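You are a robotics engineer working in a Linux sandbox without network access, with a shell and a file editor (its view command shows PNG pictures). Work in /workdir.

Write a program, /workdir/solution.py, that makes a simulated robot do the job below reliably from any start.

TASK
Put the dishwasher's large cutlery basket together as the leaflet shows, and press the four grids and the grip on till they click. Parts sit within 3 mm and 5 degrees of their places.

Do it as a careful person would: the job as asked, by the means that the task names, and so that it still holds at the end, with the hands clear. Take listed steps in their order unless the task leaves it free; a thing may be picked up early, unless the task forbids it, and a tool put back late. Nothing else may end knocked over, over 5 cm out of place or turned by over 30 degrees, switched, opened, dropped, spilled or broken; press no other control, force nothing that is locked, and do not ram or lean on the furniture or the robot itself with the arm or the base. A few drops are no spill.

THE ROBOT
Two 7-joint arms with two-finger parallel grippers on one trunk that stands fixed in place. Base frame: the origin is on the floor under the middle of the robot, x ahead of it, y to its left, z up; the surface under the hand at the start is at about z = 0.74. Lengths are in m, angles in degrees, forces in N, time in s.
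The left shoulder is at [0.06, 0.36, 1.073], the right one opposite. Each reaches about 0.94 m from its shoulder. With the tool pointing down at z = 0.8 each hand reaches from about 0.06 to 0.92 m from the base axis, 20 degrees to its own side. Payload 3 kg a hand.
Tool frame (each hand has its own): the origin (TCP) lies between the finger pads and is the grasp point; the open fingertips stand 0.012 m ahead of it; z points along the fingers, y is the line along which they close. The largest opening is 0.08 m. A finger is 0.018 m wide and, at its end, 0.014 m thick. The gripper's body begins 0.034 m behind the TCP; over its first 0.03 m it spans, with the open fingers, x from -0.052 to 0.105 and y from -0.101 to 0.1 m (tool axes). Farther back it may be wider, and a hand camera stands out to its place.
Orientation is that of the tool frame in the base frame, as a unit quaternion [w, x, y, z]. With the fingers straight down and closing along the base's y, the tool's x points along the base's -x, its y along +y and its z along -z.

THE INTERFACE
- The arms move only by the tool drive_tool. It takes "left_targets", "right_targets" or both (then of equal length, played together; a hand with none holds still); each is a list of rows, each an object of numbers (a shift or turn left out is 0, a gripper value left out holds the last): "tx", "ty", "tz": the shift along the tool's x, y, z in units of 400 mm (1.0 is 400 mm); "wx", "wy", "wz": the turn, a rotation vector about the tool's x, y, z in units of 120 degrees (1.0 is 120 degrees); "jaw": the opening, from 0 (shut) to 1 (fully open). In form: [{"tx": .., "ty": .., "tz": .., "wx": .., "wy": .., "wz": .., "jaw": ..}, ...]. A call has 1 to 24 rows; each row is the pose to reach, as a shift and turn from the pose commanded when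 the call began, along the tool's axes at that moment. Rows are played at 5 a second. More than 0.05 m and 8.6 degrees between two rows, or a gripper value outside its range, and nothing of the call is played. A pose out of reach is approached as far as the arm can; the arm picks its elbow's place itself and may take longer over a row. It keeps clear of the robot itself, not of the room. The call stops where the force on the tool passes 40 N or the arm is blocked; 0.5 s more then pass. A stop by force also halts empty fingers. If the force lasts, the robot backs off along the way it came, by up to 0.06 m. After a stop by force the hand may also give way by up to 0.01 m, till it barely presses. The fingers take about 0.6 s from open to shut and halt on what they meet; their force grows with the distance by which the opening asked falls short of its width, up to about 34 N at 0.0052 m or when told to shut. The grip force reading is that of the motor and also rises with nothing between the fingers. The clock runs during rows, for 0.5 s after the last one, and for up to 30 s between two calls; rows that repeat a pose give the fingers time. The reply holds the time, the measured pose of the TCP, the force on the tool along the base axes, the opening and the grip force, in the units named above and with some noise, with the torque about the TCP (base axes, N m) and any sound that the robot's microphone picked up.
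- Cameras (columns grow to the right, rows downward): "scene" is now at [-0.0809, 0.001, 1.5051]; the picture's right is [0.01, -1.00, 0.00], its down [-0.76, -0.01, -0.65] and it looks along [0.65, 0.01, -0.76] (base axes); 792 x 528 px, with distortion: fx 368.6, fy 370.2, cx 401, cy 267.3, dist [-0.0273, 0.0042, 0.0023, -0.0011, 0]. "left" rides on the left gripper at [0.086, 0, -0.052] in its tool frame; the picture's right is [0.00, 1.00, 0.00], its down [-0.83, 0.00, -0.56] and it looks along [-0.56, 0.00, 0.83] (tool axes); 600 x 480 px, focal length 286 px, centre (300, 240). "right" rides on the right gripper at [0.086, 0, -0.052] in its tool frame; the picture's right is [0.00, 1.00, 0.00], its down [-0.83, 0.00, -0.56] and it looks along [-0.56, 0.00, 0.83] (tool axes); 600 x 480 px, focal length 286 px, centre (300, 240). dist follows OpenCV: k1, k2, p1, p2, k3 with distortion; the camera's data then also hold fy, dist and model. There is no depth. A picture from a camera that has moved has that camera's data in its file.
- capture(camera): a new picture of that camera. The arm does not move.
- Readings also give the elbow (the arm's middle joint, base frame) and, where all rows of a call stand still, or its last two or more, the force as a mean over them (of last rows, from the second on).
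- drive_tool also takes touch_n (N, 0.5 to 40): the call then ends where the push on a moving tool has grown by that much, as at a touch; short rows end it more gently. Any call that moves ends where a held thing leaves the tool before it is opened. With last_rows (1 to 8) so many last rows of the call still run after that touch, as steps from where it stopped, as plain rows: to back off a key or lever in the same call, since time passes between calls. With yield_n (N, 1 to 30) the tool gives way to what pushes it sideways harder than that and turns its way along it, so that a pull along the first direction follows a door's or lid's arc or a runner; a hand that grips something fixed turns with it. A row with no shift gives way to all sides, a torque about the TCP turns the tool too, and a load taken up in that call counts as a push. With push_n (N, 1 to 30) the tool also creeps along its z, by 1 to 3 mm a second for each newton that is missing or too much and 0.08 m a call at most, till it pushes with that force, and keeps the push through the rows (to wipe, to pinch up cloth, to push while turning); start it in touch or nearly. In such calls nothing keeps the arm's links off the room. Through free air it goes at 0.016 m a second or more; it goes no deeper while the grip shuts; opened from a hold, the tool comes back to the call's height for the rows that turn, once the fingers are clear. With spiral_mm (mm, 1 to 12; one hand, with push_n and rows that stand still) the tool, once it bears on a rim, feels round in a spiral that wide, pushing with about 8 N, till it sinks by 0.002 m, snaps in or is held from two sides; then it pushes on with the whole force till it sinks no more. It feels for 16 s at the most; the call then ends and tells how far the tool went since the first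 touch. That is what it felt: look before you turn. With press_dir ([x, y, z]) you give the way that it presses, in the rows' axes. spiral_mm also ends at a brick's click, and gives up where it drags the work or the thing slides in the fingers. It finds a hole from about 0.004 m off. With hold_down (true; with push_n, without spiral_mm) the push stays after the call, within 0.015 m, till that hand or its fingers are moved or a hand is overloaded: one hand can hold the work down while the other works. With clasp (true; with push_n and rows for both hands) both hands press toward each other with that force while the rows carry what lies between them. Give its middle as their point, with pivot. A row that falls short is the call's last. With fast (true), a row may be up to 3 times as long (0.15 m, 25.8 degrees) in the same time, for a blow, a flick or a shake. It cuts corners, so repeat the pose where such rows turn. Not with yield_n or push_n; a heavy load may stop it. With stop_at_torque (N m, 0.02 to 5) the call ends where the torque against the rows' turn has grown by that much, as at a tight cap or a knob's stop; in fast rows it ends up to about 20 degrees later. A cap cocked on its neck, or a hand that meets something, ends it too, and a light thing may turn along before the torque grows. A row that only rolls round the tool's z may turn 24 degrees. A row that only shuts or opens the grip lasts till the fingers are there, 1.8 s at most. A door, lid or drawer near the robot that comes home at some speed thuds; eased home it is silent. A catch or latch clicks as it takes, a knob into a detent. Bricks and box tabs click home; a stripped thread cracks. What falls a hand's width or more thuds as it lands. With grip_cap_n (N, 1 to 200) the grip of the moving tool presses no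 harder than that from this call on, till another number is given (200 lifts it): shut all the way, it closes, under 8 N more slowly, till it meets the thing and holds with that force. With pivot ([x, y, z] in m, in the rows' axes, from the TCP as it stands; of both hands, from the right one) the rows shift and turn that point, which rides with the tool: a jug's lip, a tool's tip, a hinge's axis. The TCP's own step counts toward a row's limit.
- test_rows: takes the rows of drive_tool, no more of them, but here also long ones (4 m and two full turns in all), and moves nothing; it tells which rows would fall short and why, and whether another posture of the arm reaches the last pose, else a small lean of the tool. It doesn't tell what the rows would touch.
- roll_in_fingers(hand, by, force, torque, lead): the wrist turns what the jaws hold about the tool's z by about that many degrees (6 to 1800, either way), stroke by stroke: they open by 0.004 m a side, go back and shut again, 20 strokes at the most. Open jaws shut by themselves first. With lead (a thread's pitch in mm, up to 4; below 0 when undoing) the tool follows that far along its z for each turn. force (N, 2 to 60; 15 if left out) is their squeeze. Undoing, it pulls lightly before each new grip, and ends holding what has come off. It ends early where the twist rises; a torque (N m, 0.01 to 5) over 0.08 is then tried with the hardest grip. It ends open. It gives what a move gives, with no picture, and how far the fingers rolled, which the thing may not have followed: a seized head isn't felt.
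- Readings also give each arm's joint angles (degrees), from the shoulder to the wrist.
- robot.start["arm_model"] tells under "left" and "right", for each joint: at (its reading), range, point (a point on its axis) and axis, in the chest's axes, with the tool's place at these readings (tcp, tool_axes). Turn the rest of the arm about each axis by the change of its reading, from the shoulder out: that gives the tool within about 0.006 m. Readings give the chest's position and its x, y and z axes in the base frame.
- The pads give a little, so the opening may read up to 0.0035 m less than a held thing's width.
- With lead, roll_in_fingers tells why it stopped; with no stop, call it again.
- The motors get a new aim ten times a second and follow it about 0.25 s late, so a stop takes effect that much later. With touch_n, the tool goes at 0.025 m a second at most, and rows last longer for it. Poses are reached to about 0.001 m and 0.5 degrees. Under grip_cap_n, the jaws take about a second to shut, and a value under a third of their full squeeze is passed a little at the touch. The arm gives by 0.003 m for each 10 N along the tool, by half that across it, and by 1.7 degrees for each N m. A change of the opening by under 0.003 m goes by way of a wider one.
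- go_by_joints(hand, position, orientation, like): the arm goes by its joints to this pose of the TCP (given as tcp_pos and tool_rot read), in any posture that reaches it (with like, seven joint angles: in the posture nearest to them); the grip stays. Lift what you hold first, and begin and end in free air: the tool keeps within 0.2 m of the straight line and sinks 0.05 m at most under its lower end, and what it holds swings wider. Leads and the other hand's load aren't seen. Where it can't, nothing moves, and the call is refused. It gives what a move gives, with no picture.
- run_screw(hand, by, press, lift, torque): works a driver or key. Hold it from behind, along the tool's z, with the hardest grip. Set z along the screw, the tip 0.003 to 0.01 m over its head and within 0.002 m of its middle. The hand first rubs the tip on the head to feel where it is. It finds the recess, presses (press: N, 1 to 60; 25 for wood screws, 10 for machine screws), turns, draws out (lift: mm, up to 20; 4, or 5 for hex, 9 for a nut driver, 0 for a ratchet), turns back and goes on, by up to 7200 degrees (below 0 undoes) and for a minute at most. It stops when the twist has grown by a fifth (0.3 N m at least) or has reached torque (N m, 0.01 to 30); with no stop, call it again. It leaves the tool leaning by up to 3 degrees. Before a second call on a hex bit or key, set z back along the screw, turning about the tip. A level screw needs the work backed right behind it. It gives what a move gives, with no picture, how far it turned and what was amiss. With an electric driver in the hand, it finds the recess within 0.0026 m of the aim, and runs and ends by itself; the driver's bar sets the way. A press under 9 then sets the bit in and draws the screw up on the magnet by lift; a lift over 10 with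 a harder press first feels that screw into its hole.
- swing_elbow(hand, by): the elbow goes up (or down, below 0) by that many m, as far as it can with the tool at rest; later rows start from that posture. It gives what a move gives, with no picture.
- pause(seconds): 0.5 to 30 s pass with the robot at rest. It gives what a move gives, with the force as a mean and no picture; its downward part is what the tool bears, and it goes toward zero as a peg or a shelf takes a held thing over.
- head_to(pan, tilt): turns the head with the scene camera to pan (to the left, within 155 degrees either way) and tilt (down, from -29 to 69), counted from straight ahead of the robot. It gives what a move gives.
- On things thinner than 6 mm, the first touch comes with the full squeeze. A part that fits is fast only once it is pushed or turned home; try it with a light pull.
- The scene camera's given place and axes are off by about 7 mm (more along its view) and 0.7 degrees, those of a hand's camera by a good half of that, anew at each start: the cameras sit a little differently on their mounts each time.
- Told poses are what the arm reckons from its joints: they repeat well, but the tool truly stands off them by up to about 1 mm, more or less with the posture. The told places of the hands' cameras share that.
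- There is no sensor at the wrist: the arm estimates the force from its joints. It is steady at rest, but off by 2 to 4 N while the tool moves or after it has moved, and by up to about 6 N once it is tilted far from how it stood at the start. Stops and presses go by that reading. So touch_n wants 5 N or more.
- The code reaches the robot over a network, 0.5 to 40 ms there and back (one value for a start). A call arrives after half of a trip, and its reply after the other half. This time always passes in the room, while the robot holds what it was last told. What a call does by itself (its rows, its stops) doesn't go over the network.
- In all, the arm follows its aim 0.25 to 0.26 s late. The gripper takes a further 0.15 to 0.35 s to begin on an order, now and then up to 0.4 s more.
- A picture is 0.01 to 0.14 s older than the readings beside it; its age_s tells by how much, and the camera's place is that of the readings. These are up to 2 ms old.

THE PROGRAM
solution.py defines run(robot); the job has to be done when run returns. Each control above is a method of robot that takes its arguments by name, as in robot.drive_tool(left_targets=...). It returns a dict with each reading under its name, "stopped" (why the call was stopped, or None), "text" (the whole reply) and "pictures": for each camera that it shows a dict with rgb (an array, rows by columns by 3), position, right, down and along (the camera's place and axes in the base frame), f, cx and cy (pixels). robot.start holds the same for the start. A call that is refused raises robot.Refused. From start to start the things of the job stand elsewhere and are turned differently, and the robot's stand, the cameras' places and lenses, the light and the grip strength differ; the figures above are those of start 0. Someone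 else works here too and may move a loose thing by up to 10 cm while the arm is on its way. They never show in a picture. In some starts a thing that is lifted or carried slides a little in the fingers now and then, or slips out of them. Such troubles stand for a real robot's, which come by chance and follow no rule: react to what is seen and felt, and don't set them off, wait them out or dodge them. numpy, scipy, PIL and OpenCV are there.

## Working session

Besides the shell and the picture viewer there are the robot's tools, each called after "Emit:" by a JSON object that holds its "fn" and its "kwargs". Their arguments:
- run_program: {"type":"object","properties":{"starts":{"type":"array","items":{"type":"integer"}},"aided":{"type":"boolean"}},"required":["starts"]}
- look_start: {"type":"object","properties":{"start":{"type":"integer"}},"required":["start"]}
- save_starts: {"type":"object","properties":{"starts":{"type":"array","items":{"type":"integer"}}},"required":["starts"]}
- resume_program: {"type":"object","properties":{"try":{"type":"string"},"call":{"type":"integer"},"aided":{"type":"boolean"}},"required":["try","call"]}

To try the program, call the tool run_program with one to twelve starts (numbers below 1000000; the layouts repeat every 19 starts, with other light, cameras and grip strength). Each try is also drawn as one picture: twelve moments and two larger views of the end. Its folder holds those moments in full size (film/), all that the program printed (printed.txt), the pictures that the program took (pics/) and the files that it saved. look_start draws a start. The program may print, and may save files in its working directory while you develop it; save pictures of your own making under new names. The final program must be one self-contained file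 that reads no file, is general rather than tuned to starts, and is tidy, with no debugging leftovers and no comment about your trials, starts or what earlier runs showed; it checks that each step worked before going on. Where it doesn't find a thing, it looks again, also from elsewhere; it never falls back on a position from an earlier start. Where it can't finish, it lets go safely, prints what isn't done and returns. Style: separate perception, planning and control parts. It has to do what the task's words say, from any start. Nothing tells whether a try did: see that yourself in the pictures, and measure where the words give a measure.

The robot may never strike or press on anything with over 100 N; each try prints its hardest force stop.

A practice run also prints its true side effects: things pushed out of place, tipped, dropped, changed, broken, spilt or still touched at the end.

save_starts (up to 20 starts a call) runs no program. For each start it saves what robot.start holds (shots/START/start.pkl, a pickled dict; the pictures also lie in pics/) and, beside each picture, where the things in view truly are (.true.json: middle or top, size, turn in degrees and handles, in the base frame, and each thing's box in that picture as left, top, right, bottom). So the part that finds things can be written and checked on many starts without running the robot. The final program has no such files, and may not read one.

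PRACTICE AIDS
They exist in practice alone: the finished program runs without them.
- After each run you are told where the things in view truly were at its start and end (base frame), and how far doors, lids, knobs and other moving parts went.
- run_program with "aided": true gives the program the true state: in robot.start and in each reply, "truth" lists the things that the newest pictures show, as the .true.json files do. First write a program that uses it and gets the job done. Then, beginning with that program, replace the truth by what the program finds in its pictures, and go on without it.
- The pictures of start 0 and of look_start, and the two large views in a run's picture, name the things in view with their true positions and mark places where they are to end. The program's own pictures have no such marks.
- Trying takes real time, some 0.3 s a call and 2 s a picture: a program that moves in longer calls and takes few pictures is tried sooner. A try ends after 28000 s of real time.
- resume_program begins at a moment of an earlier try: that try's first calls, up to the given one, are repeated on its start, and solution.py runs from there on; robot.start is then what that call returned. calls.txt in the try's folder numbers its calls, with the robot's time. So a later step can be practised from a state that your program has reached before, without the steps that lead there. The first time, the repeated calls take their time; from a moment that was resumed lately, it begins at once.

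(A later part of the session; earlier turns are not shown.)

```bash
cd /workdir/dev; cat p4_planning.py p5_control.py
```

```text
# ======================================================================================
# Planning: reach, clearance, routes, viewpoints and grasps
# ======================================================================================

SIDES = {"left": 1, "right": -1}
DOWN = turn("y", 180)       # fingers down, the camera on the robot's side of them
ARM_GAP = 0.04              # kept between the two arms
LOOK_HEIGHT = 0.06          # of the last look at a part, above its grasp
CRUISE = TABLE + TALLEST + 0.012    # the lowest point of what is carried


def tool_pose(place, yaw=0.0, pitch=0.0):
    """A tool pose; with a pitch the fingers point away from the camera's side."""
    return shift(*place) @ turn("z", yaw) @ turn("y", -pitch) @ DOWN


def rest_pose(side):
    return tool_pose((0.38, 0.52 * SIDES[side], 1.08), 15 * SIDES[side])


def shoulder(side):
    return np.array([0.06, 0.36 * SIDES[side], 1.073])


def bearing(side, point):
    x, y, _ = point - shoulder(side)
    return np.arctan2(y, x) / DEG


def wrist(side, tool):
    flange = apply(tool, [0, 0, -0.207])
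    outward = flange - shoulder(side)
    outward -= tool[:3, 2] * (outward @ tool[:3, 2])
    return flange - 0.088 * outward / np.linalg.norm(outward)


def heading(side, tool):
    """The tool's yaw, in the turn that the last joint allows, and that joint's angle."""
    rotation, base = (tool @ DOWN)[:3, :3], bearing(side, wrist(side, tool))
    yaw = np.arctan2(rotation[1, 0] - rotation[0, 1], rotation[0, 0] + rotation[1, 1]) / DEG
    joint = (SIDES[side] * (yaw - base) + 225) % 360 - 225
    return base + SIDES[side] * joint, joint


def slack(side, tool):
    """How far a pose lies inside the arm's reach; below 0 outside it."""
    place = wrist(side, tool)
    stretch = np.linalg.norm(place - shoulder(side))
    off_trunk = max(place[0] - 0.17, SIDES[side] * place[1] - 0.3)
    return min(0.712 - stretch, stretch - 0.25, off_trunk, (150 - abs(heading(side, tool)[1] + 45)) * 0.004)


def arm_balls(side, tool):
    """Middles and radii of balls that cover the hand and the forearm."""
    start, end = shoulder(side), wrist(side, tool)
    span = np.linalg.norm(end - start)
    along = (end - start) / span
    up = np.array([0, 0, 1]) - along * along[2]
    ahead = (span ** 2 + 0.327 ** 2 - 0.393 ** 2) / (2 * span)
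    elbow = start + along * ahead + up / np.linalg.norm(up) * np.sqrt(max(0.327 ** 2 - ahead ** 2, 0))
    hand = np.array([(0, 30, -10, 35), (0, -30, -10, 35), (0, 65, -70, 55), (0, -65, -70, 55), (0, 0, -70, 55),
                     (85, 0, -55, 35), (0, 0, -145, 65), (0, 0, -225, 70)]) * MM
    return np.r_[apply(tool, hand[:, :3]), np.linspace(end, elbow, 6)], np.r_[hand[:, 3], [0.075] * 6]


def arm_gap(side, tool, other_tool):
    (mine, my_radii), (its, its_radii) = arm_balls(side, tool), arm_balls(opposite(side), other_tool)
    return np.min(np.linalg.norm(mine[:, None] - its, axis=2) - my_radii[:, None] - its_radii)


def opposite(side):
    return "right" if side == "left" else "left"


def clearance(cloud, tool, fingers_shape=None):
    """The room between the hand and the things, the trays' rims included."""
    near = apply(inverse(tool), cloud)
    near = near[np.all(np.abs(near - (0, 0, -0.12)) < (0.18, 0.18, 0.25), axis=1)]
    shapes = [PALM, fingers_shape] if fingers_shape else [PALM]
    over_rims = apply(tool, PALM.corners)[:, 2].min() - TABLE - 0.015
    return min([over_rims] + [shape.distance(near).min(initial=0.07) for shape in shapes])


def between(side, start, goal, step=0.035):
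    """Poses from a start to a goal, in steps that the arm takes, turning the way that the wrist can."""
    yaws = [heading(side, pose)[0] for pose in (start, goal)]
    leans = [to_vector(turn("z", -yaw) @ pose @ DOWN)[3:] for yaw, pose in zip(yaws, (start, goal))]
    ends = np.array([np.r_[pose[:3, 3], yaw * DEG, lean] for pose, yaw, lean in zip((start, goal), yaws, leans)])
    change = ends[1] - ends[0]
    steps = max(1, int(np.ceil(max(np.linalg.norm(change[:3]) / step, np.linalg.norm(change[3:]) / (7 * DEG)))))
    return [shift(*row[:3]) @ turn("z", row[3] / DEG) @ from_vector(np.r_[0, 0, 0, row[4:]]) @ DOWN
            for row in np.linspace(*ends, steps + 1)[1:]]


def route(side, start, goal, cloud, gap, hang):
    """Poses that lead up, across and down to a goal; `hang` is how far a load reaches below the tool."""
    def lifted(pose, height, pull=0.0):
        inward = (shoulder(side) - pose[:3, 3]) * (1, 1, 0)
        return shift(*inward / np.linalg.norm(inward) * pull) @ raised(pose, max(0, height - pose[2, 3]))

    def room(poses):
        return min(min(clearance(cloud, pose, shape), slack(side, pose) + 0.02) for pose in poses)

    shape, cruise = fingers(gap), CRUISE + (hang or 0.04)
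    ways = [[lifted(start, height), lifted(start, height, pull), lifted(goal, height, pull), lifted(goal, height)]
            for pull in (0, 0.08) for height in (cruise, cruise + 0.07)]
    if not hang and np.linalg.norm((goal - start)[:2, 3]) < 0.12:
        ways.insert(0, [])
    enough, routes = min(0.02, room([start, goal]) - 2 * MM), []
    for way in ways:
        poses = [start]
        for stop in way + [goal]:
            if np.abs(stop - poses[-1]).max() > 1e-4:
                poses += between(side, poses[-1], stop)
        routes.append((room(poses), poses[1:]))
        if routes[-1][0] >= enough:
            return poses[1:]
    return max(routes, key=lambda found: found[0])[1]


def view_of(target, distance, yaw, pitch):
    """The tool pose from which the hand's camera looks straight at a point."""
    camera = tool_pose((0, 0, 0), yaw, pitch) @ CAMERA
    return tool_pose(target - apply(camera, [0, 0, distance]), yaw, pitch)


def viewpoint(side, target, distance, yaws, pitch, cloud, busy=()):
    """The free tool pose nearest to a wished view, clear of the other hand's `busy` poses; None if there is none."""
    def cost(view):
        off = min(abs((view[1] - yaw + 180) % 360 - 180) for yaw in yaws)
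        return (off / 25) ** 2 + ((view[0] - distance) / 0.05) ** 2 + ((view[2] - pitch) / 15) ** 2

    views = itertools.product(distance + np.arange(-0.04, 0.21, 0.04), np.arange(-180, 180, 10), range(0, 36, 5))
    shape = fingers(WIDE)
    for view in sorted(views, key=cost):
        tool = view_of(target, *view)
        if (tool[2, 3] > TABLE + TALLEST + 0.04 and slack(side, tool) > 0.005 and abs(heading(side, tool)[1]) < 110
                and all(arm_gap(side, tool, other) > ARM_GAP + 0.02 for other in busy)
                and clearance(cloud, tool, shape) > 0.04):
            return tool
    return None


class Grasp:
    """A way to take a part, given by the tool's poses in the part's frame.

    The tool may close across the part, lean in the plane between its fingers, sit off the middle, or come
    rolled, in which case the part turns to the pads as they close.
    """

    def __init__(self, kind, across=0, lean=0, flip=0, roll=0, offset=0.0):
        self.width = kind.widths[across]
        self.opening = min(self.width + 0.02, WIDE)
        height = kind.tips + 12 * MM * np.cos(lean * DEG) + 9 * MM * np.sin(abs(lean) * DEG) + abs(roll) * 0.35 * MM
        self.hold = tool_pose((offset, 0, height), flip + 90 * across, lean)
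        self.approach = shift(z=kind.middle[2]) @ turn("x", roll) @ shift(z=-kind.middle[2]) @ self.hold
        self.cost = abs(lean) + 2 * abs(roll) + 800 * abs(offset) + 400 * self.width * across


@functools.lru_cache(maxsize=None)
def grasps(kind):
    """The ways to take a part, the plainest first."""
    ways = [(across, 0, 0.0) for across in range(len(kind.widths))]
    if kind is GRIP:
        ways += [(0, roll, offset) for roll in (0, 12, -12) for offset in (0, 0.02, -0.02) if roll or offset]
    found = [Grasp(kind, across, lean, flip, roll, offset)
             for across, roll, offset in ways for lean in (0, 8, -8, 14, -14, 20, -20, 28, -28) for flip in (0, 180)]
    return sorted(found, key=lambda grasp: grasp.cost)


def strain(side, tool, height, cloud, fingers_shape=None):
    """How hard it is for a hand to come down to a pose from a height above it; infinite if it can't."""
    reach = min(slack(side, tool), slack(side, raised(tool, height)))
    room = clearance(cloud, tool, fingers_shape) if reach > 0 else 0
    if room < 4 * MM:
        return np.inf
    return 1000 * (max(0.02 - reach, 0) + max(0.02 - room, 0)) + abs(heading(side, tool)[1] + 10) / 30


def plan_setting(side, kind, hold, goals, cloud):
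    """The best of the goals for a part that the tool holds at `hold`: (strain, goal, height of the release).

    A divider slides down the last bit by itself, which keeps the palm off the handle.
    """
    heights = (0.018, 0.03, 0.042) if kind is DIVIDER else (0.0,)
    rated = [(strain(side, raised(goal @ hold, height), kind.depth + 0.06 - height, cloud) + 1500 * (height - heights[0]),
              goal, height) for goal in goals for height in heights]
    return min(rated, key=lambda each: each[0])


def both_ways(pose):
    return [pose, pose @ turn("z", 180)]


def plan_transfer(part, goals, cloud, sides=SIDES):
    """The best hand and grasp to take a part to one of the goals: (strain, side, grasp)."""
    best = (np.inf, None, None)
    for grasp, side in itertools.product(grasps(part.kind), sides):
        total = grasp.cost
        if total < best[0]:
            total += strain(side, part.pose @ grasp.approach, LOOK_HEIGHT + 0.1, cloud, fingers(grasp.opening))
        if total < best[0]:
            total += plan_setting(side, part.kind, grasp.hold, goals, cloud)[0]
        if total < best[0]:
            best = (total, side, grasp)
    return best


def free_places(cloud):
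    """Poses on the bare table in front of the robot, the roomiest and handiest first."""
    tree = cKDTree(cloud[:, :2])
    spots = sorted(itertools.product(np.arange(0.38, 0.7, 0.04), np.arange(-0.24, 0.2, 0.04)),
                   key=lambda spot: abs(spot[0] - 0.48) + abs(spot[1]) - 3 * min(tree.query(spot)[0], 0.13))
    return [shift(*spot, TABLE) for spot in spots if tree.query(spot)[0] > 0.07]


def plan_relay(part, goals, cloud):
    """For a part that no one grasp takes to a goal: the poses on the table where it can be taken anew."""
    for place, yaw in itertools.product(free_places(cloud)[:12], (0, 90, 45, 135)):
        stop = place @ turn("z", yaw)
        if (plan_transfer(Thing(part.kind, stop), goals, cloud)[0] < 30
                and plan_transfer(part, both_ways(stop), cloud)[0] < np.inf):
            return both_ways(stop)
    return None


# ======================================================================================
# Control: one arm with its gripper and its camera
# ======================================================================================

class Trouble(Exception):
    """Something went wrong that a fresh look and another try may mend."""


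class Slipped(Trouble):
    """The part has left the fingers."""


class Hand:
    def __init__(self, robot, side):
        self.robot, self.side = robot, side
        self.mount = Estimate(np.eye(4))
        self.load = self.hold = None    # the kind of part in the fingers, and the tool's pose in that part's frame
        self.clicked = False
        self.read(robot.start)

    def read(self, reply):
        self.pose = shift(*reply[f"{self.side}_tcp_pos"])
        self.pose[:3, :3] = Rotation.from_quat(np.roll(reply[f"{self.side}_tool_rot"], -1)).as_matrix()
        self.gap = reply[f"{self.side}_finger_gap"]
        self.stopped = reply["stopped"]
        self.clicked |= "snap" in reply["text"]

    @property
    def part(self):
        return Thing(self.load, self.pose @ inverse(self.hold))

    @property
    def hang(self):
        """How far the load reaches below the tool."""
        return self.pose[2, 3] - apply(self.part.pose, self.load.hull.corners)[:, 2].min() if self.load else 0.0

    def drive(self, poses, gap=None, **options):
        """Play poses as rows. Tells whether they were played to their end."""
        for first in range(0, len(poses), 24):
            batch = poses[first:first + 24]
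            steps = [to_vector(inverse(self.pose) @ pose) / spread(400, 120) for pose in batch]
            rows = [dict(zip(("tx", "ty", "tz", "wx", "wy", "wz"), map(float, step))) for step in steps]
            if gap is not None:
                rows[0]["jaw"] = gap / WIDE
            try:
                self.read(self.robot.drive_tool(**{f"{self.side}_targets": rows}, **options))
            except self.robot.Refused as refusal:
                raise Trouble(f"the {self.side} arm refused a move: {refusal}") from None
            if self.load and self.gap < 1.2 * MM:
                name, self.load = self.load.name, None
                raise Slipped(f"the {name} slipped out of the {self.side} hand")
            if self.stopped or np.any(np.greater(apart(batch[-1], self.pose), (0.012, 3))):
                return False
        return True

    def follow(self, poses, gap=None):
        """Go along poses through free air, and come to rest at the last."""
        if not self.drive([*poses, poses[-1]], gap):
            raise Trouble(f"the {self.side} hand didn't get through: {self.stopped or 'it fell short'}")

    def rise(self, height):
        self.follow(between(self.side, self.pose, raised(self.pose, height)))

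    def lower(self, goal, start, end, step, force=8.0, gap=None):
        """Come straight down on a goal between two heights above it, till a touch. Returns the height reached."""
        heights = np.linspace(start, end, 1 + int(np.ceil(abs(start - end) / step)))
        poses = between(self.side, self.pose, raised(goal, start)) + [raised(goal, height) for height in heights[1:]]
        if not self.drive(poses, gap, touch_n=force) and not self.stopped:
            raise Trouble(f"the {self.side} hand fell short")
        return self.height_over(goal)

    def height_over(self, goal):
        return self.pose[2, 3] - goal[2, 3]

    def grip(self, gap):
        self.drive([self.pose], gap)

    def release(self):
        self.load = None
        self.grip(min(self.gap + 0.016, WIDE))

    def picture(self, other):
        """A picture in which this hand's fingers and the other hand hide what is behind them."""
        data = self.robot.capture(camera=self.side)["pictures"][self.side]
        blinds = [(fingers(self.gap), self.pose), (fingers(other.gap), other.pose), (PALM, other.pose)]
        return Picture(data, self.mount, [Body(shape, Estimate(pose)) for shape, pose in blinds])
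```

```bash
cd /workdir/dev; cat p6_job.py; cat dev.py; cat tools.py; cat sm.sh mk.sh par.sh
```

```text
# ======================================================================================
# The job
# ======================================================================================

# Places on the table to look at when searching, with the yaw to look from
SURVEY = [(0.66, -0.08, 10), (0.64, 0.1, -10), (0.66, -0.38, 0), (0.66, 0.4, 0),
          (0.5, -0.2, 40), (0.5, 0.2, -40), (0.8, -0.3, -20), (0.8, 0.35, 20),
          (0.5, -0.5, -30), (0.5, 0.5, 30), (0.75, -0.02, 35), (0.75, 0.05, -35)]
TRIES = 8


class Job:
    def __init__(self, robot):
        self.hands = {side: Hand(robot, side) for side in SIDES}
        self.scene = Scene()
        self.searched = []      # the places looked at since the last part was fitted

    def run(self):
        try:
            self.persist(self.get_ready)
            for kind, seat in STEPS:
                self.persist(self.fit_part, kind, seat)
            print("The basket is put together.")
        except Trouble as trouble:
            missing = [kind.name for kind, _ in STEPS[len(self.scene.fitted):]]
            print(f"Not fitted: {', '.join(missing)} ({trouble}).")
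        self.clear_away()

    @staticmethod
    def persist(step, *arguments):
        for left in reversed(range(TRIES)):
            try:
                return step(*arguments)
            except Trouble as trouble:
                if not left:
                    raise
                print(f"Trying again: {trouble}.")

    # ---------------------------------------------------------------- moving

    def other(self, hand):
        return self.hands[opposite(hand.side)]

    def way(self, hand, start, goal):
        return route(hand.side, start, goal, self.scene.cloud(), hand.gap, hand.hang) or [goal]

    def park(self, hand):
        hand.follow(self.way(hand, hand.pose, rest_pose(hand.side)))

    def travel(self, hand, goal, gap=None):
        """Take a hand to a pose over the things and round the other arm, which makes room if it is empty."""
        other, poses = self.other(hand), self.way(hand, hand.pose, goal)
        if min(arm_gap(hand.side, pose, other.pose) for pose in poses) < ARM_GAP:
            if other.load:
                self.park(hand)
                poses = self.way(hand, hand.pose, goal)
            else:
                self.park(other)
        hand.follow(poses, gap)

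    def clear_away(self):
        for hand in self.hands.values():
            try:
                if hand.load:
                    self.put_down(hand, [place @ turn("z", yaw) for place in free_places(self.scene.cloud())[:12]
                                         for yaw in range(0, 360, 90)])
                self.park(hand)
            except Trouble as trouble:
                print(f"The {hand.side} hand isn't cleared away: {trouble}.")

    # ---------------------------------------------------------------- looking

    def picture(self, hand):
        return hand.picture(self.other(hand))

    def look(self, hand, target, distance, yaws, pitch, busy=()):
        """A picture of a point from near the wished view; None if the hand can't get to any."""
        other = self.other(hand)
        view = viewpoint(hand.side, target, distance, yaws, pitch, self.scene.cloud(), busy or [other.pose] * bool(other.load))
        if view is None:
            return None
        if np.any(np.greater(apart(view, hand.pose), (0.015, 4))) or hand.gap < WIDE - 0.005:
            self.travel(hand, view, WIDE)
        return self.picture(hand)

    def survey(self, near=None):
        """Pictures of the table by the free hands, one after another, beginning near a point."""
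        spots = SURVEY if near is None else sorted(SURVEY, key=lambda spot: np.linalg.norm(spot[:2] - near[:2]))
        for x, y, yaw in sorted(spots, key=self.searched.count):
            self.searched.append((x, y, yaw))
            hand = self.hands["left" if y > 0 else "right"]
            picture = self.look(self.other(hand) if hand.load else hand, np.array([x, y, TABLE + 0.03]), 0.46, [yaw], 10)
            if picture:
                yield picture

    def find_basket(self):
        """Search for the basket; one that has been moved is taken to have kept its ends' order."""
        last, self.scene.basket = self.scene.basket, None
        try:
            for picture in self.survey(last.middle if last else None):
                if self.scene.leaflet is None:
                    self.scene.measure_leaflet([picture])
                for basket in self.scene.detect(picture, BASKET)[:1]:
                    poses = both_ways(levelled(basket.pose))
                    last = Thing(BASKET, min(poses, key=lambda pose: apart(pose, last.pose)[1]) if last else poses[0])
                    return picture
            raise Trouble("the basket isn't to be seen")
        finally:
            self.scene.basket = last

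    def get_ready(self):
        """Find the basket and the leaflet, and learn from the basket how each hand's camera sits."""
        overviews = [self.find_basket()]
        for hand in (self.hands["right"], self.hands["left"]):
            target = self.scene.basket.middle
            ahead = bearing(hand.side, target)
            views = [(0.4, 0, 10, 0.12 * SIDES[hand.side]), (0.27, -70, 0, 0.08), (0.27, 0, 30, 0), (0.27, 70, 0, -0.08)]
            pictures = [self.look(hand, target + apply(turn("z", ahead + yaw), [0, aside, 0]), distance, [ahead + yaw], pitch)
                        for distance, yaw, pitch, aside in views]
            pictures = [picture for picture in pictures if picture]
            if not self.scene.calibrate(hand.mount, pictures):
                raise Trouble(f"the {hand.side} camera's views of the basket don't agree")
            overviews.append(pictures[0])
        self.scene.measure_leaflet(overviews)

    def find(self, kind):
        """The loose parts of a kind; where none is known, they are searched for."""
        def known():
            return [part for part in self.scene.loose if part.kind is kind]

        needed = [each for each, _ in STEPS[len(self.scene.fitted):]].count(kind)
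        if not known():
            for count, picture in enumerate(self.survey(np.array([0.66, -0.3 if kind.clicks else 0.4]))):
                self.scene.loose += self.scene.detect(picture, kind)[:needed - len(known())]
                if len(known()) == needed or (known() and count):
                    break
        if not known():
            raise Trouble(f"no {kind.name} is to be seen")
        return known()

    def check(self, part, pictures):
        """Measure a loose part afresh. If it has gone, it is forgotten, and searched for in the newest picture."""
        if not self.scene.confirm(part, pictures):
            self.scene.loose.remove(part)
            self.scene.loose += self.scene.detect(pictures[0], part.kind)[:1]
            raise Trouble(f"a {part.kind.name} isn't where it was")

    def watch(self, hand, goal, kind):
        """Pictures of the work at a seat: the working hand's own, and the other hand's from aside."""
        busy = [hand.pose, raised(goal @ hand.hold, kind.depth), goal @ hand.hold]
        yaws = yaw_of(goal) + np.array([50, 130, -50, -130])
        aside = self.look(self.other(hand), raised(goal, kind.depth + 0.02)[:3, 3], 0.34, yaws, 25, busy)
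        return [picture for picture in (self.picture(hand), aside) if picture]

    # ---------------------------------------------------------------- handling

    def fit_part(self, kind, seat):
        hand = next((hand for hand in self.hands.values() if hand.load), None) or self.fetch(kind, seat)
        goal = self.insert(hand, seat)
        if kind is DIVIDER:
            self.see_home(hand, kind, seat, goal)
        self.scene.fitted.append((kind, seat))
        self.searched.clear()

    def fetch(self, kind, seat):
        """Pick up the handiest part for a seat, by way of a stop on the table if no grasp serves both ends."""
        parts = self.find(kind)
        goals = both_ways(self.scene.basket.pose @ seat)
        strains = [plan_transfer(part, goals, self.scene.cloud(part))[0] for part in parts]
        part = parts[np.argmin(strains)]
        if min(strains) > 45 and kind.clicks:
            stops = plan_relay(part, goals, self.scene.cloud(part))
            if stops:
                part = self.put_down(self.pick(part, stops), stops)
        return self.pick(part, goals)

    def pick(self, part, goals):
        """Look at a part from aside and from above, take it and lift it. Returns the hand."""
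        def plan(sides):
            _, side, grasp = plan_transfer(part, goals, self.scene.cloud(part), sides)
            if grasp is None:
                self.scene.loose.remove(part)
                raise Trouble(f"no grasp takes the {part.kind.name} to its place")
            return self.hands[side], grasp

        hand, grasp = plan(SIDES)
        yaw = heading(hand.side, part.pose @ grasp.approach)[0]
        aside = self.look(hand, part.middle, 0.26, [yaw - 50, yaw + 50], 5)
        if aside:
            self.check(part, [aside])
            hand, grasp = plan([hand.side])
        self.travel(hand, raised(part.pose @ grasp.approach, LOOK_HEIGHT), WIDE)
        self.check(part, [picture for picture in (self.picture(hand), aside) if picture])
        goal = part.pose @ grasp.approach
        hand.follow(between(hand.side, hand.pose, raised(goal, 0.045)), grasp.opening)
        if hand.lower(goal, 0.04, 0, 0.005) > 3 * MM:
            hand.rise(LOOK_HEIGHT)
            raise Trouble(f"the fingers met something over the {part.kind.name}")
        hand.grip(0)
        if not max(grasp.width - 3 * MM, 1.2 * MM) < hand.gap < grasp.width + 2 * MM:
            hand.release()
            hand.rise(LOOK_HEIGHT)
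            raise Trouble(f"the fingers didn't close on the {part.kind.name}")
        self.scene.loose.remove(part)
        hand.load, hand.hold = part.kind, inverse(squeezed(hand.pose, part.pose)) @ hand.pose
        hand.rise(0.04)
        return hand

    def put_down(self, hand, places):
        """Set the held part on the table."""
        _, place, _ = plan_setting(hand.side, hand.load, hand.hold, places, self.scene.cloud())
        goal = place @ hand.hold
        self.travel(hand, raised(goal, 0.03))
        hand.lower(goal, 0.02, -0.012, 0.003, force=6)
        part = hand.part
        hand.release()
        self.scene.loose.append(part)
        hand.rise(LOOK_HEIGHT)
        return part

    def line_up(self, hand, seat, low):
        """Hold the part over its seat and measure both. Returns the part's goal and the height of its release."""
        kind = hand.load
        for _ in range(4):
            cloud = self.scene.cloud()
            effort, goal, release = plan_setting(hand.side, kind, hand.hold, both_ways(self.scene.basket.pose @ seat), cloud)
            if effort == np.inf:
                raise Trouble(f"the {hand.side} hand can't take the {kind.name} to its seat")
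            height = kind.depth + 0.015 if low else CRUISE - goal[2, 3]
            if low:
                hand.follow(between(hand.side, hand.pose, raised(goal @ hand.hold, height)))
            else:
                self.travel(hand, raised(goal @ hand.hold, height))
            pictures, part = self.watch(hand, goal, kind), hand.part
            basket = self.scene.gauge(pictures, part, hand.pose)
            if basket is None:
                low = False
                self.find_basket()
                continue
            hand.hold = inverse(part.pose) @ hand.pose
            goal = min(both_ways(basket @ seat), key=lambda pose: apart(pose, goal)[1])
            if np.all(np.less(apart(raised(goal, height), part.pose), (0.006, 3))):
                return goal, release
        raise Trouble(f"the {kind.name} can't be lined up with its seat")

    def insert(self, hand, seat):
        """Bring the held part into its seat and let go of it. Returns the seat's pose."""
        kind = hand.load
        for attempt in range(4):
            goal, release = self.line_up(hand, seat, low=attempt > 0)
            tool, above = goal @ hand.hold, kind.depth + 0.008
            if self.enter(hand, tool, above, release):
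                hand.release()
                hand.rise(0.06)
                return goal
            hand.rise(max(above + 0.007 - hand.height_over(tool), 0.01))
        raise Trouble(f"the {kind.name} doesn't go in")

    @staticmethod
    def enter(hand, tool, above, release):
        """Lower the held part, feeling its way. Tells whether it got to its seat, and clicked if it should."""
        kind, hand.clicked = hand.load, False
        if hand.lower(tool, hand.height_over(tool), above, 0.005) > above + 0.003:
            return False
        height = hand.lower(tool, above, release or -0.004, 0.002 if kind.clicks else 0.005)
        if kind.clicks and not hand.clicked and height < 4 * MM:
            hand.lower(tool, height, height - 0.009, 0.002, force=20)
        return hand.clicked if kind.clicks else height < release + 2.5 * MM

    def see_home(self, hand, kind, seat, goal):
        """Check that a plate that has been let go sits in its seat, and push it down if it stands proud."""
        for _ in range(3):
            offset = self.scene.offset_from_seat(self.watch(hand, goal, kind), kind, seat)
            if offset is not None and np.all(np.less(apart(np.eye(4), offset), (2.5 * MM, 3))):
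                return
            top = raised(goal @ hand.hold, kind.hull.bounds[1, 2] - kind.tips)
            hand.grip(0)
            height = hand.lower(top, hand.height_over(top), -0.006, 0.004, force=10)
            hand.rise(0.06)
            if offset is None and abs(height) < 2 * MM:
                return
        raise Trouble(f"the {kind.name} isn't in its seat")


def run(robot):
    Job(robot).run()


# ---- dev harness ----
import pickle, time, io, traceback, builtins
np.set_printoptions(precision=2,suppress=True,linewidth=200)
_log=open('log.txt','w'); _st=dict(n=0,t=0,truth=None,pics=0); _t0=time.time()
def vec(T): return to_vector(T)/spread(1,1)
def L(*a): builtins.print(*a,file=_log,flush=True)
def print(*a): builtins.print(*a); L('PRINT',*a)
_G={n:v for n,v in list(globals().items()) if isinstance(v,Kind)}
_G.update({n+'.'+a:getattr(v,a) for n,v in list(_G.items()) for a in ('shape','hull')}); _G['PALM']=PALM
_IDS={id(v):n for n,v in _G.items()}
def _flat(o):
    if isinstance(o,Picture): return ('Picture',{k:_flat(v) for k,v in o.__dict__.items() if k!='_layers'})
    if id(o) in _IDS: return ('G',_IDS[id(o)])
    if id(o) in _st.setdefault('rgb',{}): return ('rgb',_st['rgb'][id(o)][0])
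    if isinstance(o,_Robot): return None
    if type(o).__name__ in ('Scene','Thing','Estimate','Body','Shape','Hand','Job'): return (type(o).__name__,{**{k:_flat(v) for k,v in o.__dict__.items()},'_id':id(o)})
    if isinstance(o,(list,tuple)): return ('list',[_flat(v) for v in o])
    if isinstance(o,dict): return ('dict',{k:_flat(v) for k,v in o.items()})
    return o
class _Robot:
    def __init__(s,r): s.r=r; s.start=r.start; s.Refused=r.Refused
    def __getattr__(s,name):
        def call(**k):
            _st['n']+=1
            try: r=getattr(s.r,name)(**k)
            except s.Refused as e: L('   %d REFUSED'%_st['n'],name,e); raise
            if name=='capture':
                c=k['camera']; a=r['pictures'][c]['rgb']; _st.setdefault('rgb',{})[id(a)]=('%03d_%s'%(_st['n'],c),a); _st['pics']+=1; cv2.imwrite('c%03d_%s.png'%(_st['n'],c),a[...,::-1],[cv2.IMWRITE_PNG_COMPRESSION,1])
                if r.get('truth'): _st['truth']=r['truth']; pickle.dump(r['truth'],open('truth%03d.pkl'%_st['n'],'wb'))
                L('   %d pic %s'%(_st['n'],c),*[l for l in r['text'].split('\n') if 'heard' in l])
            else:
                side='left' if 'left_targets' in k or k.get('hand')=='left' else 'right'
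                extra=[l for l in r['text'].split('\n') if not l.startswith(('left_','right_','time','chest','head pan','truth')) and 'joints allow' not in l]
                q=shift(*r[side+'_tcp_pos']); q[:3,:3]=Rotation.from_quat(np.roll(r[side+'_tool_rot'],-1)).as_matrix()
                L('   %d %s t=%.0f n=%d p=%s y=%.0f l=%.0f F=%s g=%.1f %s'%(_st['n'],side[0] if name=='drive_tool' else name,r['time'],len(k.get(side+'_targets',())),np.round(q[:3,3]*1000,1),heading(side,q)[0],lean_of(q@DOWN),np.round(r[side+'_contact_force']),r[side+'_finger_gap']*1000,'T%g'%k['touch_n'] if 'touch_n' in k else ''),*[e[:150] for e in extra])
                _st['t']=r['time']
            return r
        return call
_NAMES={'basket':'large','handle wall':'handle wall','divider':'small','grid':'spoon','grip':'handle grip'}
def _err(kind,pose):
    c=apply(pose,kind.shape.bounds.mean(0)); T=[o for o in _st['truth'] or () if o['name'].startswith(_NAMES.get(kind.name,'?')) and 'centre' in o]
    if not T: return ''
    o=min(T,key=lambda o:np.linalg.norm(c-o['centre']))
    return 'err %s %.1f'%(np.round((c-o['centre'])*1000,1),(yaw_of(pose)-o.get('yaw',0)+90)%180-90)
def _d(t): return '%s %s yaw %.1f lean %.1f %s'%(t.kind.name,np.round(t.pose[:3,3]*1000,1),yaw_of(t.pose),lean_of(t.pose),_err(t.kind,t.pose))
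_fit=fit; _last=[]
def fit(pictures,bodies,*a):
    o=_fit(pictures,bodies,*a); _last[:]=[b for b in bodies if b.estimate.sigma is not None]; return o
_track=track
def track(pictures,kind,pose,*a):
    b=_track(pictures,kind,pose,*a); L('      track',kind.name,vec(inverse(pose)@b.pose),'%.2f/%.2f/%d'%(b.support,b.weakest,b.count)); return b
def _wrap(name,show):
    f=getattr(Scene,name)
    def g(self,*a):
        pickle.dump(_flat([name,self,*a]),open('s%03d_%s%s.pkl'%(_st['n'],name,'_'+a[1].name.split()[-1] if name=='detect' else ''),'wb')); t=time.process_time()
        r=f(self,*a); L('  >',name,'%.1fs'%(time.process_time()-t),show(self,r,*a)); return r
    setattr(Scene,name,g)
def _q(): return ' '.join('%.2f/%.2f/%d'%(b.support,b.weakest,b.count) for b in _last)
_wrap('detect',lambda s,r,p,k:k.name+''.join('\n        '+_d(t) for t in r))
_wrap('confirm',lambda s,r,t,p:'%s %s'%(r,_d(t)))
_wrap('calibrate',lambda s,r,m,p:'%s %s %s %s'%(r,vec(m.pose),_q(),_d(s.basket)))
_wrap('gauge',lambda s,r,p,t,tool:'%s %s sway %s\n        %s\n        %s'%(r is not None,_q(),vec(p[-1].sway.pose),_d(s.basket),_d(t)))
_wrap('offset_from_seat',lambda s,r,*a:None if r is None else vec(r))
_fp=Job.fit_part
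def _fit_part(self,kind,seat):
    L('== step',len(self.scene.fitted),kind.name,'call',_st['n'],'real %.0f cpu %.0f'%(time.time()-_t0,time.process_time())); pickle.dump(_flat(self),open('job%03d.pkl'%_st['n'],'wb')); _fp(self,kind,seat)
Job.fit_part=_fit_part
_en=Job.enter
def _enter(hand,tool,*a):
    L('  > enter correction',vec(inverse(raised(tool,hand.height_over(tool)))@hand.pose)); r=_en(hand,tool,*a); L('  > enter',hand.load.name,r,vec(inverse(tool)@hand.pose))
    if not r: _st['blocked']=_st.get('blocked',0)+1
    return r
Job.enter=staticmethod(_enter)
def run(robot):
    try: Job(_Robot(robot)).run()
    except Exception: print(traceback.format_exc()[-900:])
    print('calls %d pics %d sim %.0f real %.0f cpu %.0f blocked %d'%(_st['n'],_st['pics'],_st['t'],time.time()-_t0,time.process_time(),_st.get('blocked',0)))
import pickle,glob,sys,os,time
_d=os.path.dirname(os.path.abspath(__file__))
for _f in sorted(glob.glob(_d+'/p[0-9]_*.py')): exec(compile(open(_f).read(),_f,'exec'))
np.set_printoptions(precision=2,suppress=True,linewidth=170)
def load(f): return pickle.load(open(f,'rb'))
def vec(T): return to_vector(T)/spread(1,1)
def overlay(outlines,pic,sc=3,gam=0.6,crop=True,pad=15):
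    im=(255*(pic.rgb[...,::-1]/255.)**gam).astype(np.uint8)
    im=cv2.resize(im,None,fx=sc,fy=sc,interpolation=cv2.INTER_CUBIC); allp=[]
    for o in outlines:
        if o.picture is not pic: continue
        o.locate(); m=o.left_over if hasattr(o,'left_over') else np.zeros(len(o.index)); w=getattr(o,'weights',np.ones(len(m)))
        for p,mm,ww in zip(o.pixels[o.room>0],m[o.room>0],w[o.room>0]):
            c=(0,255,0) if abs(mm)<0.6 and ww>0.2 else ((0,0,255) if ww>0.2 else (255,128,0))
            q=((p+0.5)*sc-0.5)*16
            cv2.circle(im,(int(q[0]),int(q[1])),16,c,-1,cv2.LINE_AA,4)
        allp.append(o.pixels)
    if crop and allp and len(np.concatenate(allp)):
        a=np.concatenate(allp); lo=np.maximum((a.min(0)-pad)*sc,0).astype(int); hi=((a.max(0)+pad)*sc).astype(int)
        im=im[lo[1]:hi[1],lo[0]:hi[0]]
    return np.ascontiguousarray(im[::-1,::-1])
def tile(ims,cols,out=None):
    rows=[]
    for i in range(0,len(ims),cols):
        r=ims[i:i+cols]; h=max(a.shape[0] for a in r)
        rows.append(np.hstack([np.pad(a,((0,h-a.shape[0]),(0,4),(0,0))) for a in r]))
    w=max(a.shape[1] for a in rows)
    m=np.vstack([np.pad(a,((0,4),(0,w-a.shape[1]),(0,0))) for a in rows])
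    if out: cv2.imwrite('/workdir/pics/'+out+'.png',m)
    return m
def rect(pic,T,u,v,w,ur,vr,ppm=8,gam=0.6,tick=10):
    """rectify onto the plane: axis u horizontally, v vertically (up), third coordinate w (mm)"""
    U=np.arange(ur[0],ur[1],1/ppm);V=np.arange(vr[1],vr[0],-1/ppm)
    P=np.full((len(V),len(U),3),float(w));P[...,u]=U[None];P[...,v]=V[:,None]
    px=pic.project(apply(T,P.reshape(-1,3)*MM))[0].reshape(len(V),len(U),2)
    raw=sample(pic.rgb.astype(np.float32),px).clip(0,255)
    im=np.ascontiguousarray((255*(raw[...,::-1]/255.)**gam).astype(np.uint8))
    for a in range(int(np.ceil(ur[0])),int(ur[1])+1):
        x=int(round((a-ur[0])*ppm)); cv2.line(im,(x,0),(x,12 if a%5==0 else 5),(0,255,255),1)
        if a%tick==0: cv2.putText(im,str(a),(x-8,24),0,0.4,(0,255,255),1)
    for a in range(int(np.ceil(vr[0])),int(vr[1])+1):
        y=int(round((vr[1]-a)*ppm)); cv2.line(im,(0,y),(12 if a%5==0 else 5,y),(0,255,255),1)
        if a%tick==0: cv2.putText(im,str(a),(14,y+4),0,0.4,(0,255,255),1)
    return im
def edges_along(pic,T,a,b,avg,n=9,thr=3,tone='white'):
    """edges met on the segment a..b (mm), averaged over +-avg"""
    a,b,avg=map(lambda q:np.array(q,float),(a,b,avg)); L=np.linalg.norm(b-a); s=np.arange(0,L,0.05)
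    P=a+s[None,:,None]*(b-a)/L+np.linspace(-1,1,n)[:,None,None]*avg
    px=pic.project(apply(T,P.reshape(-1,3)*MM))[0].reshape(n,len(s),2)
    from scipy.ndimage import gaussian_filter1d
    from scipy.signal import find_peaks
    pr=sample(pic.layer(tone),px).mean(0)[:,None]; g=gaussian_filter1d(pr,4,axis=0,order=1)*20
    m=np.sqrt((g**2).mean(1)); k=int(np.argmax(abs(b-a)))
    return ' '.join('%.2f%s'%(a[k]+s[i]*(b-a)[k]/L,'+' if g[i].sum()>0 else '-') for i in find_peaks(m,height=thr,prominence=thr/2)[0])

def tune(make,par,steps,pics,bodies,others=(),rounds=2):
    def loss(par):
        S=make(**par); bs=[Body(S,b.pose,b.sigma) for b in bodies]
        outs=fit(pics,bs+list(others),(2,1.5))
        r=np.concatenate([o.left_over[o.weights>0.2] for o in outs])
        return np.mean(r**2/(r**2+0.3**2)),bs
    best,bs=loss(par); print('start',round(best,4))
    for r in range(rounds):
        for k in steps:
            for sg in (1,-1):
                while True:
                    q=dict(par); q[k]=round(q[k]+sg*steps[k],3); l,b2=loss(q)
                    if l<best-1e-4: best,par,bodies=l,q,b2
                    else: break
        print(round(best,4),par)
    return par
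def rundir(i): return '/workdir/runs/%s_start%d/'%('010' if i<12 else '011',i)
def survey_pic(i,n):
    d=load(rundir(i)+n+'.pkl'); p=Picture(d['pic'],Estimate(np.eye(4)),[Body(fingers(.08),Estimate(d['pose']))]); p.truth=d['truth']; return p
def truths(i):
    out={}
    for n in ('r0','l0','l1','r1'):
        for o in load(rundir(i)+n+'.pkl')['truth']:
            if 'yaw' in o: out[o['name'],tuple(o['centre'])]=o
    return list(out.values())
NAMES={'basket':'large','handle wall':'handle wall','divider':'small','grid':'spoon','grip':'handle grip','leaflet':'cutlery basket leaf'}
def tpose(o):
    if o['name'].startswith('cutlery basket leaf'): return shift(*o['centre'][:2],.744)@turn('z',o['yaw'])@shift(0,-.097)@LEAFLET_LEAN
    return shift(o['centre'][0],o['centre'][1],o['centre'][2]-o['size'][2]/2)@turn('z',o['yaw'])
def true_poses(T,kind): return [tpose(o) for o in T if o['name'].startswith(NAMES[kind.name])]
def bgr(p,g=.7): return np.ascontiguousarray((255*(p.rgb[::-1,::-1,::-1]/255.)**g).astype(np.uint8))
def snap(path):
    """load a snapshot made by dev.py"""
    path=path if path.startswith('/') else glob.glob('/workdir/runs/'+path+'*')[0]
    d=os.path.dirname(path); seen={}
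    def un(o):
        if not isinstance(o,tuple): return o
        t,v=o
        if t=='G': return eval(v)
        if t=='rgb': return np.ascontiguousarray(cv2.imread(d+'/c'+v+'.png')[...,::-1])
        if t=='list': return [un(x) for x in v]
        if t=='dict': return {k:un(x) for k,x in v.items()}
        if v.get('_id') in seen: return seen[v['_id']]
        x=object.__new__(globals()[t])
        if '_id' in v: seen[v['_id']]=x
        x.__dict__.update({k:un(y) for k,y in v.items()})
        if t=='Picture': x._layers={}
        return x
    return un(load(path))
def show(pics,bodies,out,sc=2,cols=2,crop=True):
    outs=[]
    for p in pics:
        for b in bodies:
            if getattr(b,'show',True):
                o=Outline(p,b,bodies); o.match(1.5); o.left_over=o.misses(); outs.append(o)
    tile([overlay(outs,p,sc,crop=crop) for p in pics],cols,out)
def regauge(f,sc=4,pad=25,what='part'):
    _,S,pics,part,tool=snap(f); p0=part.pose; b=S.gauge(pics,part,tool)
    hb=part.body(); bb=S.basket.body(); sc_=S.screens(S.basket); outs=[]
    for p in pics:
        for body in ([hb] if what=='part' else [bb]):
            o=Outline(p,body,[hb,bb,*sc_]); o.match(1.5); o.left_over=o.misses(); outs.append(o)
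    return [overlay(outs,p,sc,pad=pad) for p in pics],S,part,tool,b
#!/bin/bash
# summary of a run's log
grep -E 'PRINT|== step|> enter [a-z ]*(True|False)|calibrate|offset_from|> confirm.*False|> gauge.*False|REFUSED|heard: [^s]|left the|out of reach|limit' /workdir/runs/$1/log.txt | cut -c1-${2:-150}
#!/bin/bash
# mk.sh extra...: solution.py = p*.py + extras
cd /workdir/dev; cat p[0-9]_*.py "$@" > ../solution.py; python3 -c "compile(open('/workdir/solution.py').read(),'s','exec')"
#!/bin/bash
export OMP_NUM_THREADS=1 OPENBLAS_NUM_THREADS=1
(python3 $1 0 1 2 3 4 5 6 7 8 9 > /tmp/a.txt 2>&1 &  python3 $1 10 11 12 13 14 15 16 17 18 > /tmp/b.txt 2>&1; wait); cat /tmp/a.txt /tmp/b.txt
```

```bash
cd /workdir; cat truths.txt | head -80; ls runs
```

```text
--- 0
   large cutlery  [0.533, 0.048, 0.786] [0.224, 0.128, 0.092] -33.0 0 [0.74, 0.832] 
   handle wall    [0.534, 0.379, 0.808] [0.217, 0.014, 0.128] -87.0 0 [0.744, 0.872] 
   small divider  [0.626, 0.439, 0.788] [0.058, 0.003, 0.088] -87.0 0 [0.744, 0.832] 
   small divider  [0.631, 0.329, 0.788] [0.058, 0.003, 0.088] -87.0 0 [0.744, 0.832] 
   small divider  [0.721, 0.444, 0.788] [0.058, 0.003, 0.088] -87.0 0 [0.744, 0.832] 
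   small divider  [0.726, 0.334, 0.788] [0.058, 0.003, 0.088] -87.0 0 [0.744, 0.832] 
   spoon grid     [0.77, -0.174, 0.756] [0.074, 0.061, 0.025] -93.0 6 [0.739, 0.773] 
   spoon grid     [0.688, -0.294, 0.756] [0.074, 0.061, 0.025] 169.0 0 [0.744, 0.769] 
   spoon grid     [0.619, -0.386, 0.756] [0.074, 0.061, 0.025] -7.0 0 [0.744, 0.769] 
   spoon grid     [0.489, -0.346, 0.756] [0.074, 0.061, 0.025] 5.0 6 [0.739, 0.773] 
   handle grip    [0.799, -0.321, 0.752] [0.072, 0.014, 0.016] 29.0 0 [0.744, 0.76] 
   parts tray     [0.677, -0.327, 0.746] [0.26, 0.33, 0.013] -89.0 0 [0.74, 0.753] 
   parts tray     [0.639, 0.385, 0.754] [0.26, 0.33, 0.028] -87.0 0 [0.74, 0.768] 
--- 1
   large cutlery  [0.536, 0.075, 0.786] [0.224, 0.128, 0.092] 9.0 0 [0.74, 0.832] 
   handle wall    [0.527, 0.416, 0.808] [0.217, 0.014, 0.128] -97.0 0 [0.744, 0.872] 
   small divider  [0.628, 0.459, 0.788] [0.058, 0.003, 0.088] -97.0 0 [0.744, 0.832] 
   small divider  [0.615, 0.35, 0.788] [0.058, 0.003, 0.088] -97.0 0 [0.744, 0.832] 
   small divider  [0.722, 0.448, 0.788] [0.058, 0.003, 0.088] -97.0 0 [0.744, 0.832] 
   small divider  [0.709, 0.339, 0.788] [0.058, 0.003, 0.088] -97.0 0 [0.744, 0.832] 
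   spoon grid     [0.752, -0.173, 0.755] [0.074, 0.061, 0.025] 60.0 5 [0.739, 0.772] 
   spoon grid     [0.612, -0.077, 0.752] [0.074, 0.061, 0.025] 98.0 0 [0.74, 0.765] 
   spoon grid     [0.775, -0.385, 0.757] [0.074, 0.061, 0.025] 119.0 2 [0.744, 0.771] 
   spoon grid     [0.454, -0.242, 0.755] [0.074, 0.061, 0.025] 135.0 5 [0.739, 0.772] 
   handle grip    [0.889, -0.24, 0.748] [0.072, 0.014, 0.016] -111.0 0 [0.74, 0.756] 
   parts tray     [0.653, -0.337, 0.746] [0.26, 0.33, 0.013] -93.0 0 [0.74, 0.753] 
   parts tray     [0.631, 0.404, 0.754] [0.26, 0.33, 0.028] -97.0 0 [0.74, 0.768] 
--- 2
   large cutlery  [0.62, -0.025, 0.786] [0.224, 0.128, 0.092] -161.0 0 [0.74, 0.832] 
   handle wall    [0.522, 0.283, 0.808] [0.217, 0.014, 0.128] -85.0 0 [0.744, 0.872] 
   small divider  [0.612, 0.346, 0.788] [0.058, 0.003, 0.088] -85.0 0 [0.744, 0.832] 
   small divider  [0.622, 0.236, 0.788] [0.058, 0.003, 0.088] -85.0 0 [0.744, 0.832] 
   small divider  [0.707, 0.354, 0.788] [0.058, 0.003, 0.088] -85.0 0 [0.744, 0.832] 
   small divider  [0.716, 0.244, 0.788] [0.058, 0.003, 0.088] -85.0 0 [0.744, 0.832] 
   spoon grid     [0.533, -0.407, 0.758] [0.074, 0.061, 0.025] 85.0 3 [0.744, 0.772] 
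   spoon grid     [0.845, -0.446, 0.758] [0.074, 0.061, 0.025] -56.0 10 [0.737, 0.778] 
   spoon grid     [0.476, -0.267, 0.752] [0.074, 0.061, 0.025] -132.0 0 [0.74, 0.765] 
   spoon grid     [0.606, -0.522, 0.756] [0.074, 0.061, 0.025] 42.0 0 [0.744, 0.769] 
   handle grip    [0.759, -0.55, 0.752] [0.072, 0.014, 0.016] -142.0 0 [0.744, 0.76] 
   parts tray     [0.627, 0.292, 0.754] [0.26, 0.33, 0.028] -85.0 0 [0.74, 0.768] 
   parts tray     [0.674, -0.461, 0.746] [0.26, 0.33, 0.013] -93.0 0 [0.74, 0.753] 
--- 3
   large cutlery  [0.622, 0.019, 0.786] [0.224, 0.128, 0.092] -36.0 0 [0.74, 0.832] 
   handle wall    [0.593, 0.387, 0.808] [0.217, 0.014, 0.128] -91.0 0 [0.744, 0.872] 
   small divider  [0.689, 0.44, 0.788] [0.058, 0.003, 0.088] -91.0 0 [0.744, 0.832] 
   small divider  [0.687, 0.33, 0.788] [0.058, 0.003, 0.088] -91.0 0 [0.744, 0.832] 
   small divider  [0.784, 0.439, 0.788] [0.058, 0.003, 0.088] -91.0 0 [0.744, 0.832] 
   small divider  [0.782, 0.329, 0.788] [0.058, 0.003, 0.088] -91.0 0 [0.744, 0.832] 
   spoon grid     [0.547, -0.191, 0.755] [0.074, 0.061, 0.025] 58.0 6 [0.738, 0.772] 
   spoon grid     [0.663, -0.278, 0.757] [0.074, 0.061, 0.025] 133.0 2 [0.744, 0.771] 
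   spoon grid     [0.718, -0.458, 0.757] [0.074, 0.061, 0.025] -163.0 2 [0.744, 0.771] 
   spoon grid     [0.593, -0.39, 0.756] [0.074, 0.061, 0.025] 135.0 0 [0.744, 0.769] 
   handle grip    [0.83, -0.349, 0.752] [0.072, 0.014, 0.016] -149.0 0 [0.744, 0.76] 
   parts tray     [0.707, -0.366, 0.746] [0.26, 0.33, 0.013] -95.0 0 [0.74, 0.753] 
   parts tray     [0.698, 0.385, 0.754] [0.26, 0.33, 0.028] -91.0 0 [0.74, 0.768] 
   cutlery basket [0.951, 0.006, 0.873] [0.42, 0.193, 0.265] -90.0 0 [0.74, 1.005] 
--- 4
   large cutlery  [0.679, -0.015, 0.786] [0.224, 0.128, 0.092] -85.0 0 [0.74, 0.832] 
   handle wall    [0.528, 0.304, 0.808] [0.217, 0.014, 0.128] -88.0 0 [0.744, 0.872] 
   small divider  [0.621, 0.363, 0.788] [0.058, 0.003, 0.088] -88.0 0 [0.744, 0.832] 
   small divider  [0.626, 0.253, 0.788] [0.058, 0.003, 0.088] -88.0 0 [0.744, 0.832] 
   small divider  [0.716, 0.367, 0.788] [0.058, 0.003, 0.088] -88.0 0 [0.744, 0.832] 
   small divider  [0.72, 0.257, 0.788] [0.058, 0.003, 0.088] -88.0 0 [0.744, 0.832] 
   spoon grid     [0.674, -0.244, 0.757] [0.074, 0.061, 0.025] 67.0 2 [0.744, 0.771] 
   spoon grid     [0.476, 0.057, 0.752] [0.074, 0.061, 0.025] -36.0 0 [0.74, 0.765] 
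   spoon grid     [0.492, -0.315, 0.756] [0.074, 0.061, 0.025] 96.0 7 [0.739, 0.773] 
   spoon grid     [0.653, -0.465, 0.758] [0.074, 0.061, 0.025] 141.0 11 [0.737, 0.779] 
   handle grip    [0.522, -0.097, 0.748] [0.072, 0.014, 0.016] -7.0 0 [0.74, 0.756] 
   parts tray     [0.633, 0.309, 0.754] [0.26, 0.33, 0.028] -88.0 0 [0.74, 0.768] 
   parts tray     [0.675, -0.333, 0.746] [0.26, 0.33, 0.013] -92.0 0 [0.74, 0.753] 
--- 5
   large cutlery  [0.463, 0.021, 0.786] [0.224, 0.128, 0.092] -24.0 0 [0.74, 0.832] 
   handle wall    [0.566, 0.428, 0.808] [0.217, 0.014, 0.128] -97.0 0 [0.744, 0.872] 
   small divider  [0.668, 0.471, 0.788] [0.058, 0.003, 0.088] -97.0 0 [0.744, 0.832] 
   small divider  [0.653, 0.362, 0.788] [0.058, 0.003, 0.088] -97.0 0 [0.744, 0.832] 
   small divider  [0.762, 0.458, 0.788] [0.058, 0.003, 0.088] -97.0 0 [0.744, 0.832] 
   small divider  [0.748, 0.349, 0.788] [0.058, 0.003, 0.088] -97.0 0 [0.744, 0.832] 
   spoon grid     [0.688, -0.338, 0.756] [0.074, 0.061, 0.025] 164.0 0 [0.744, 0.769] 
   spoon grid     [0.756, -0.205, 0.758] [0.074, 0.061, 0.025] 152.0 0 [0.746, 0.771] 
002_start1
003_start0
004_start0
005_start0
006_start0
007_start0
008_start0
009_start0
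010_start0
010_start1
010_start10
010_start11
010_start2
010_start3
010_start4
010_start5
010_start6
010_start7
010_start8
010_start9
011_start12
011_start13
011_start14
011_start15
011_start16
011_start17
011_start18
012_start0
013_start0
014_start1
014_start10
014_start12
```

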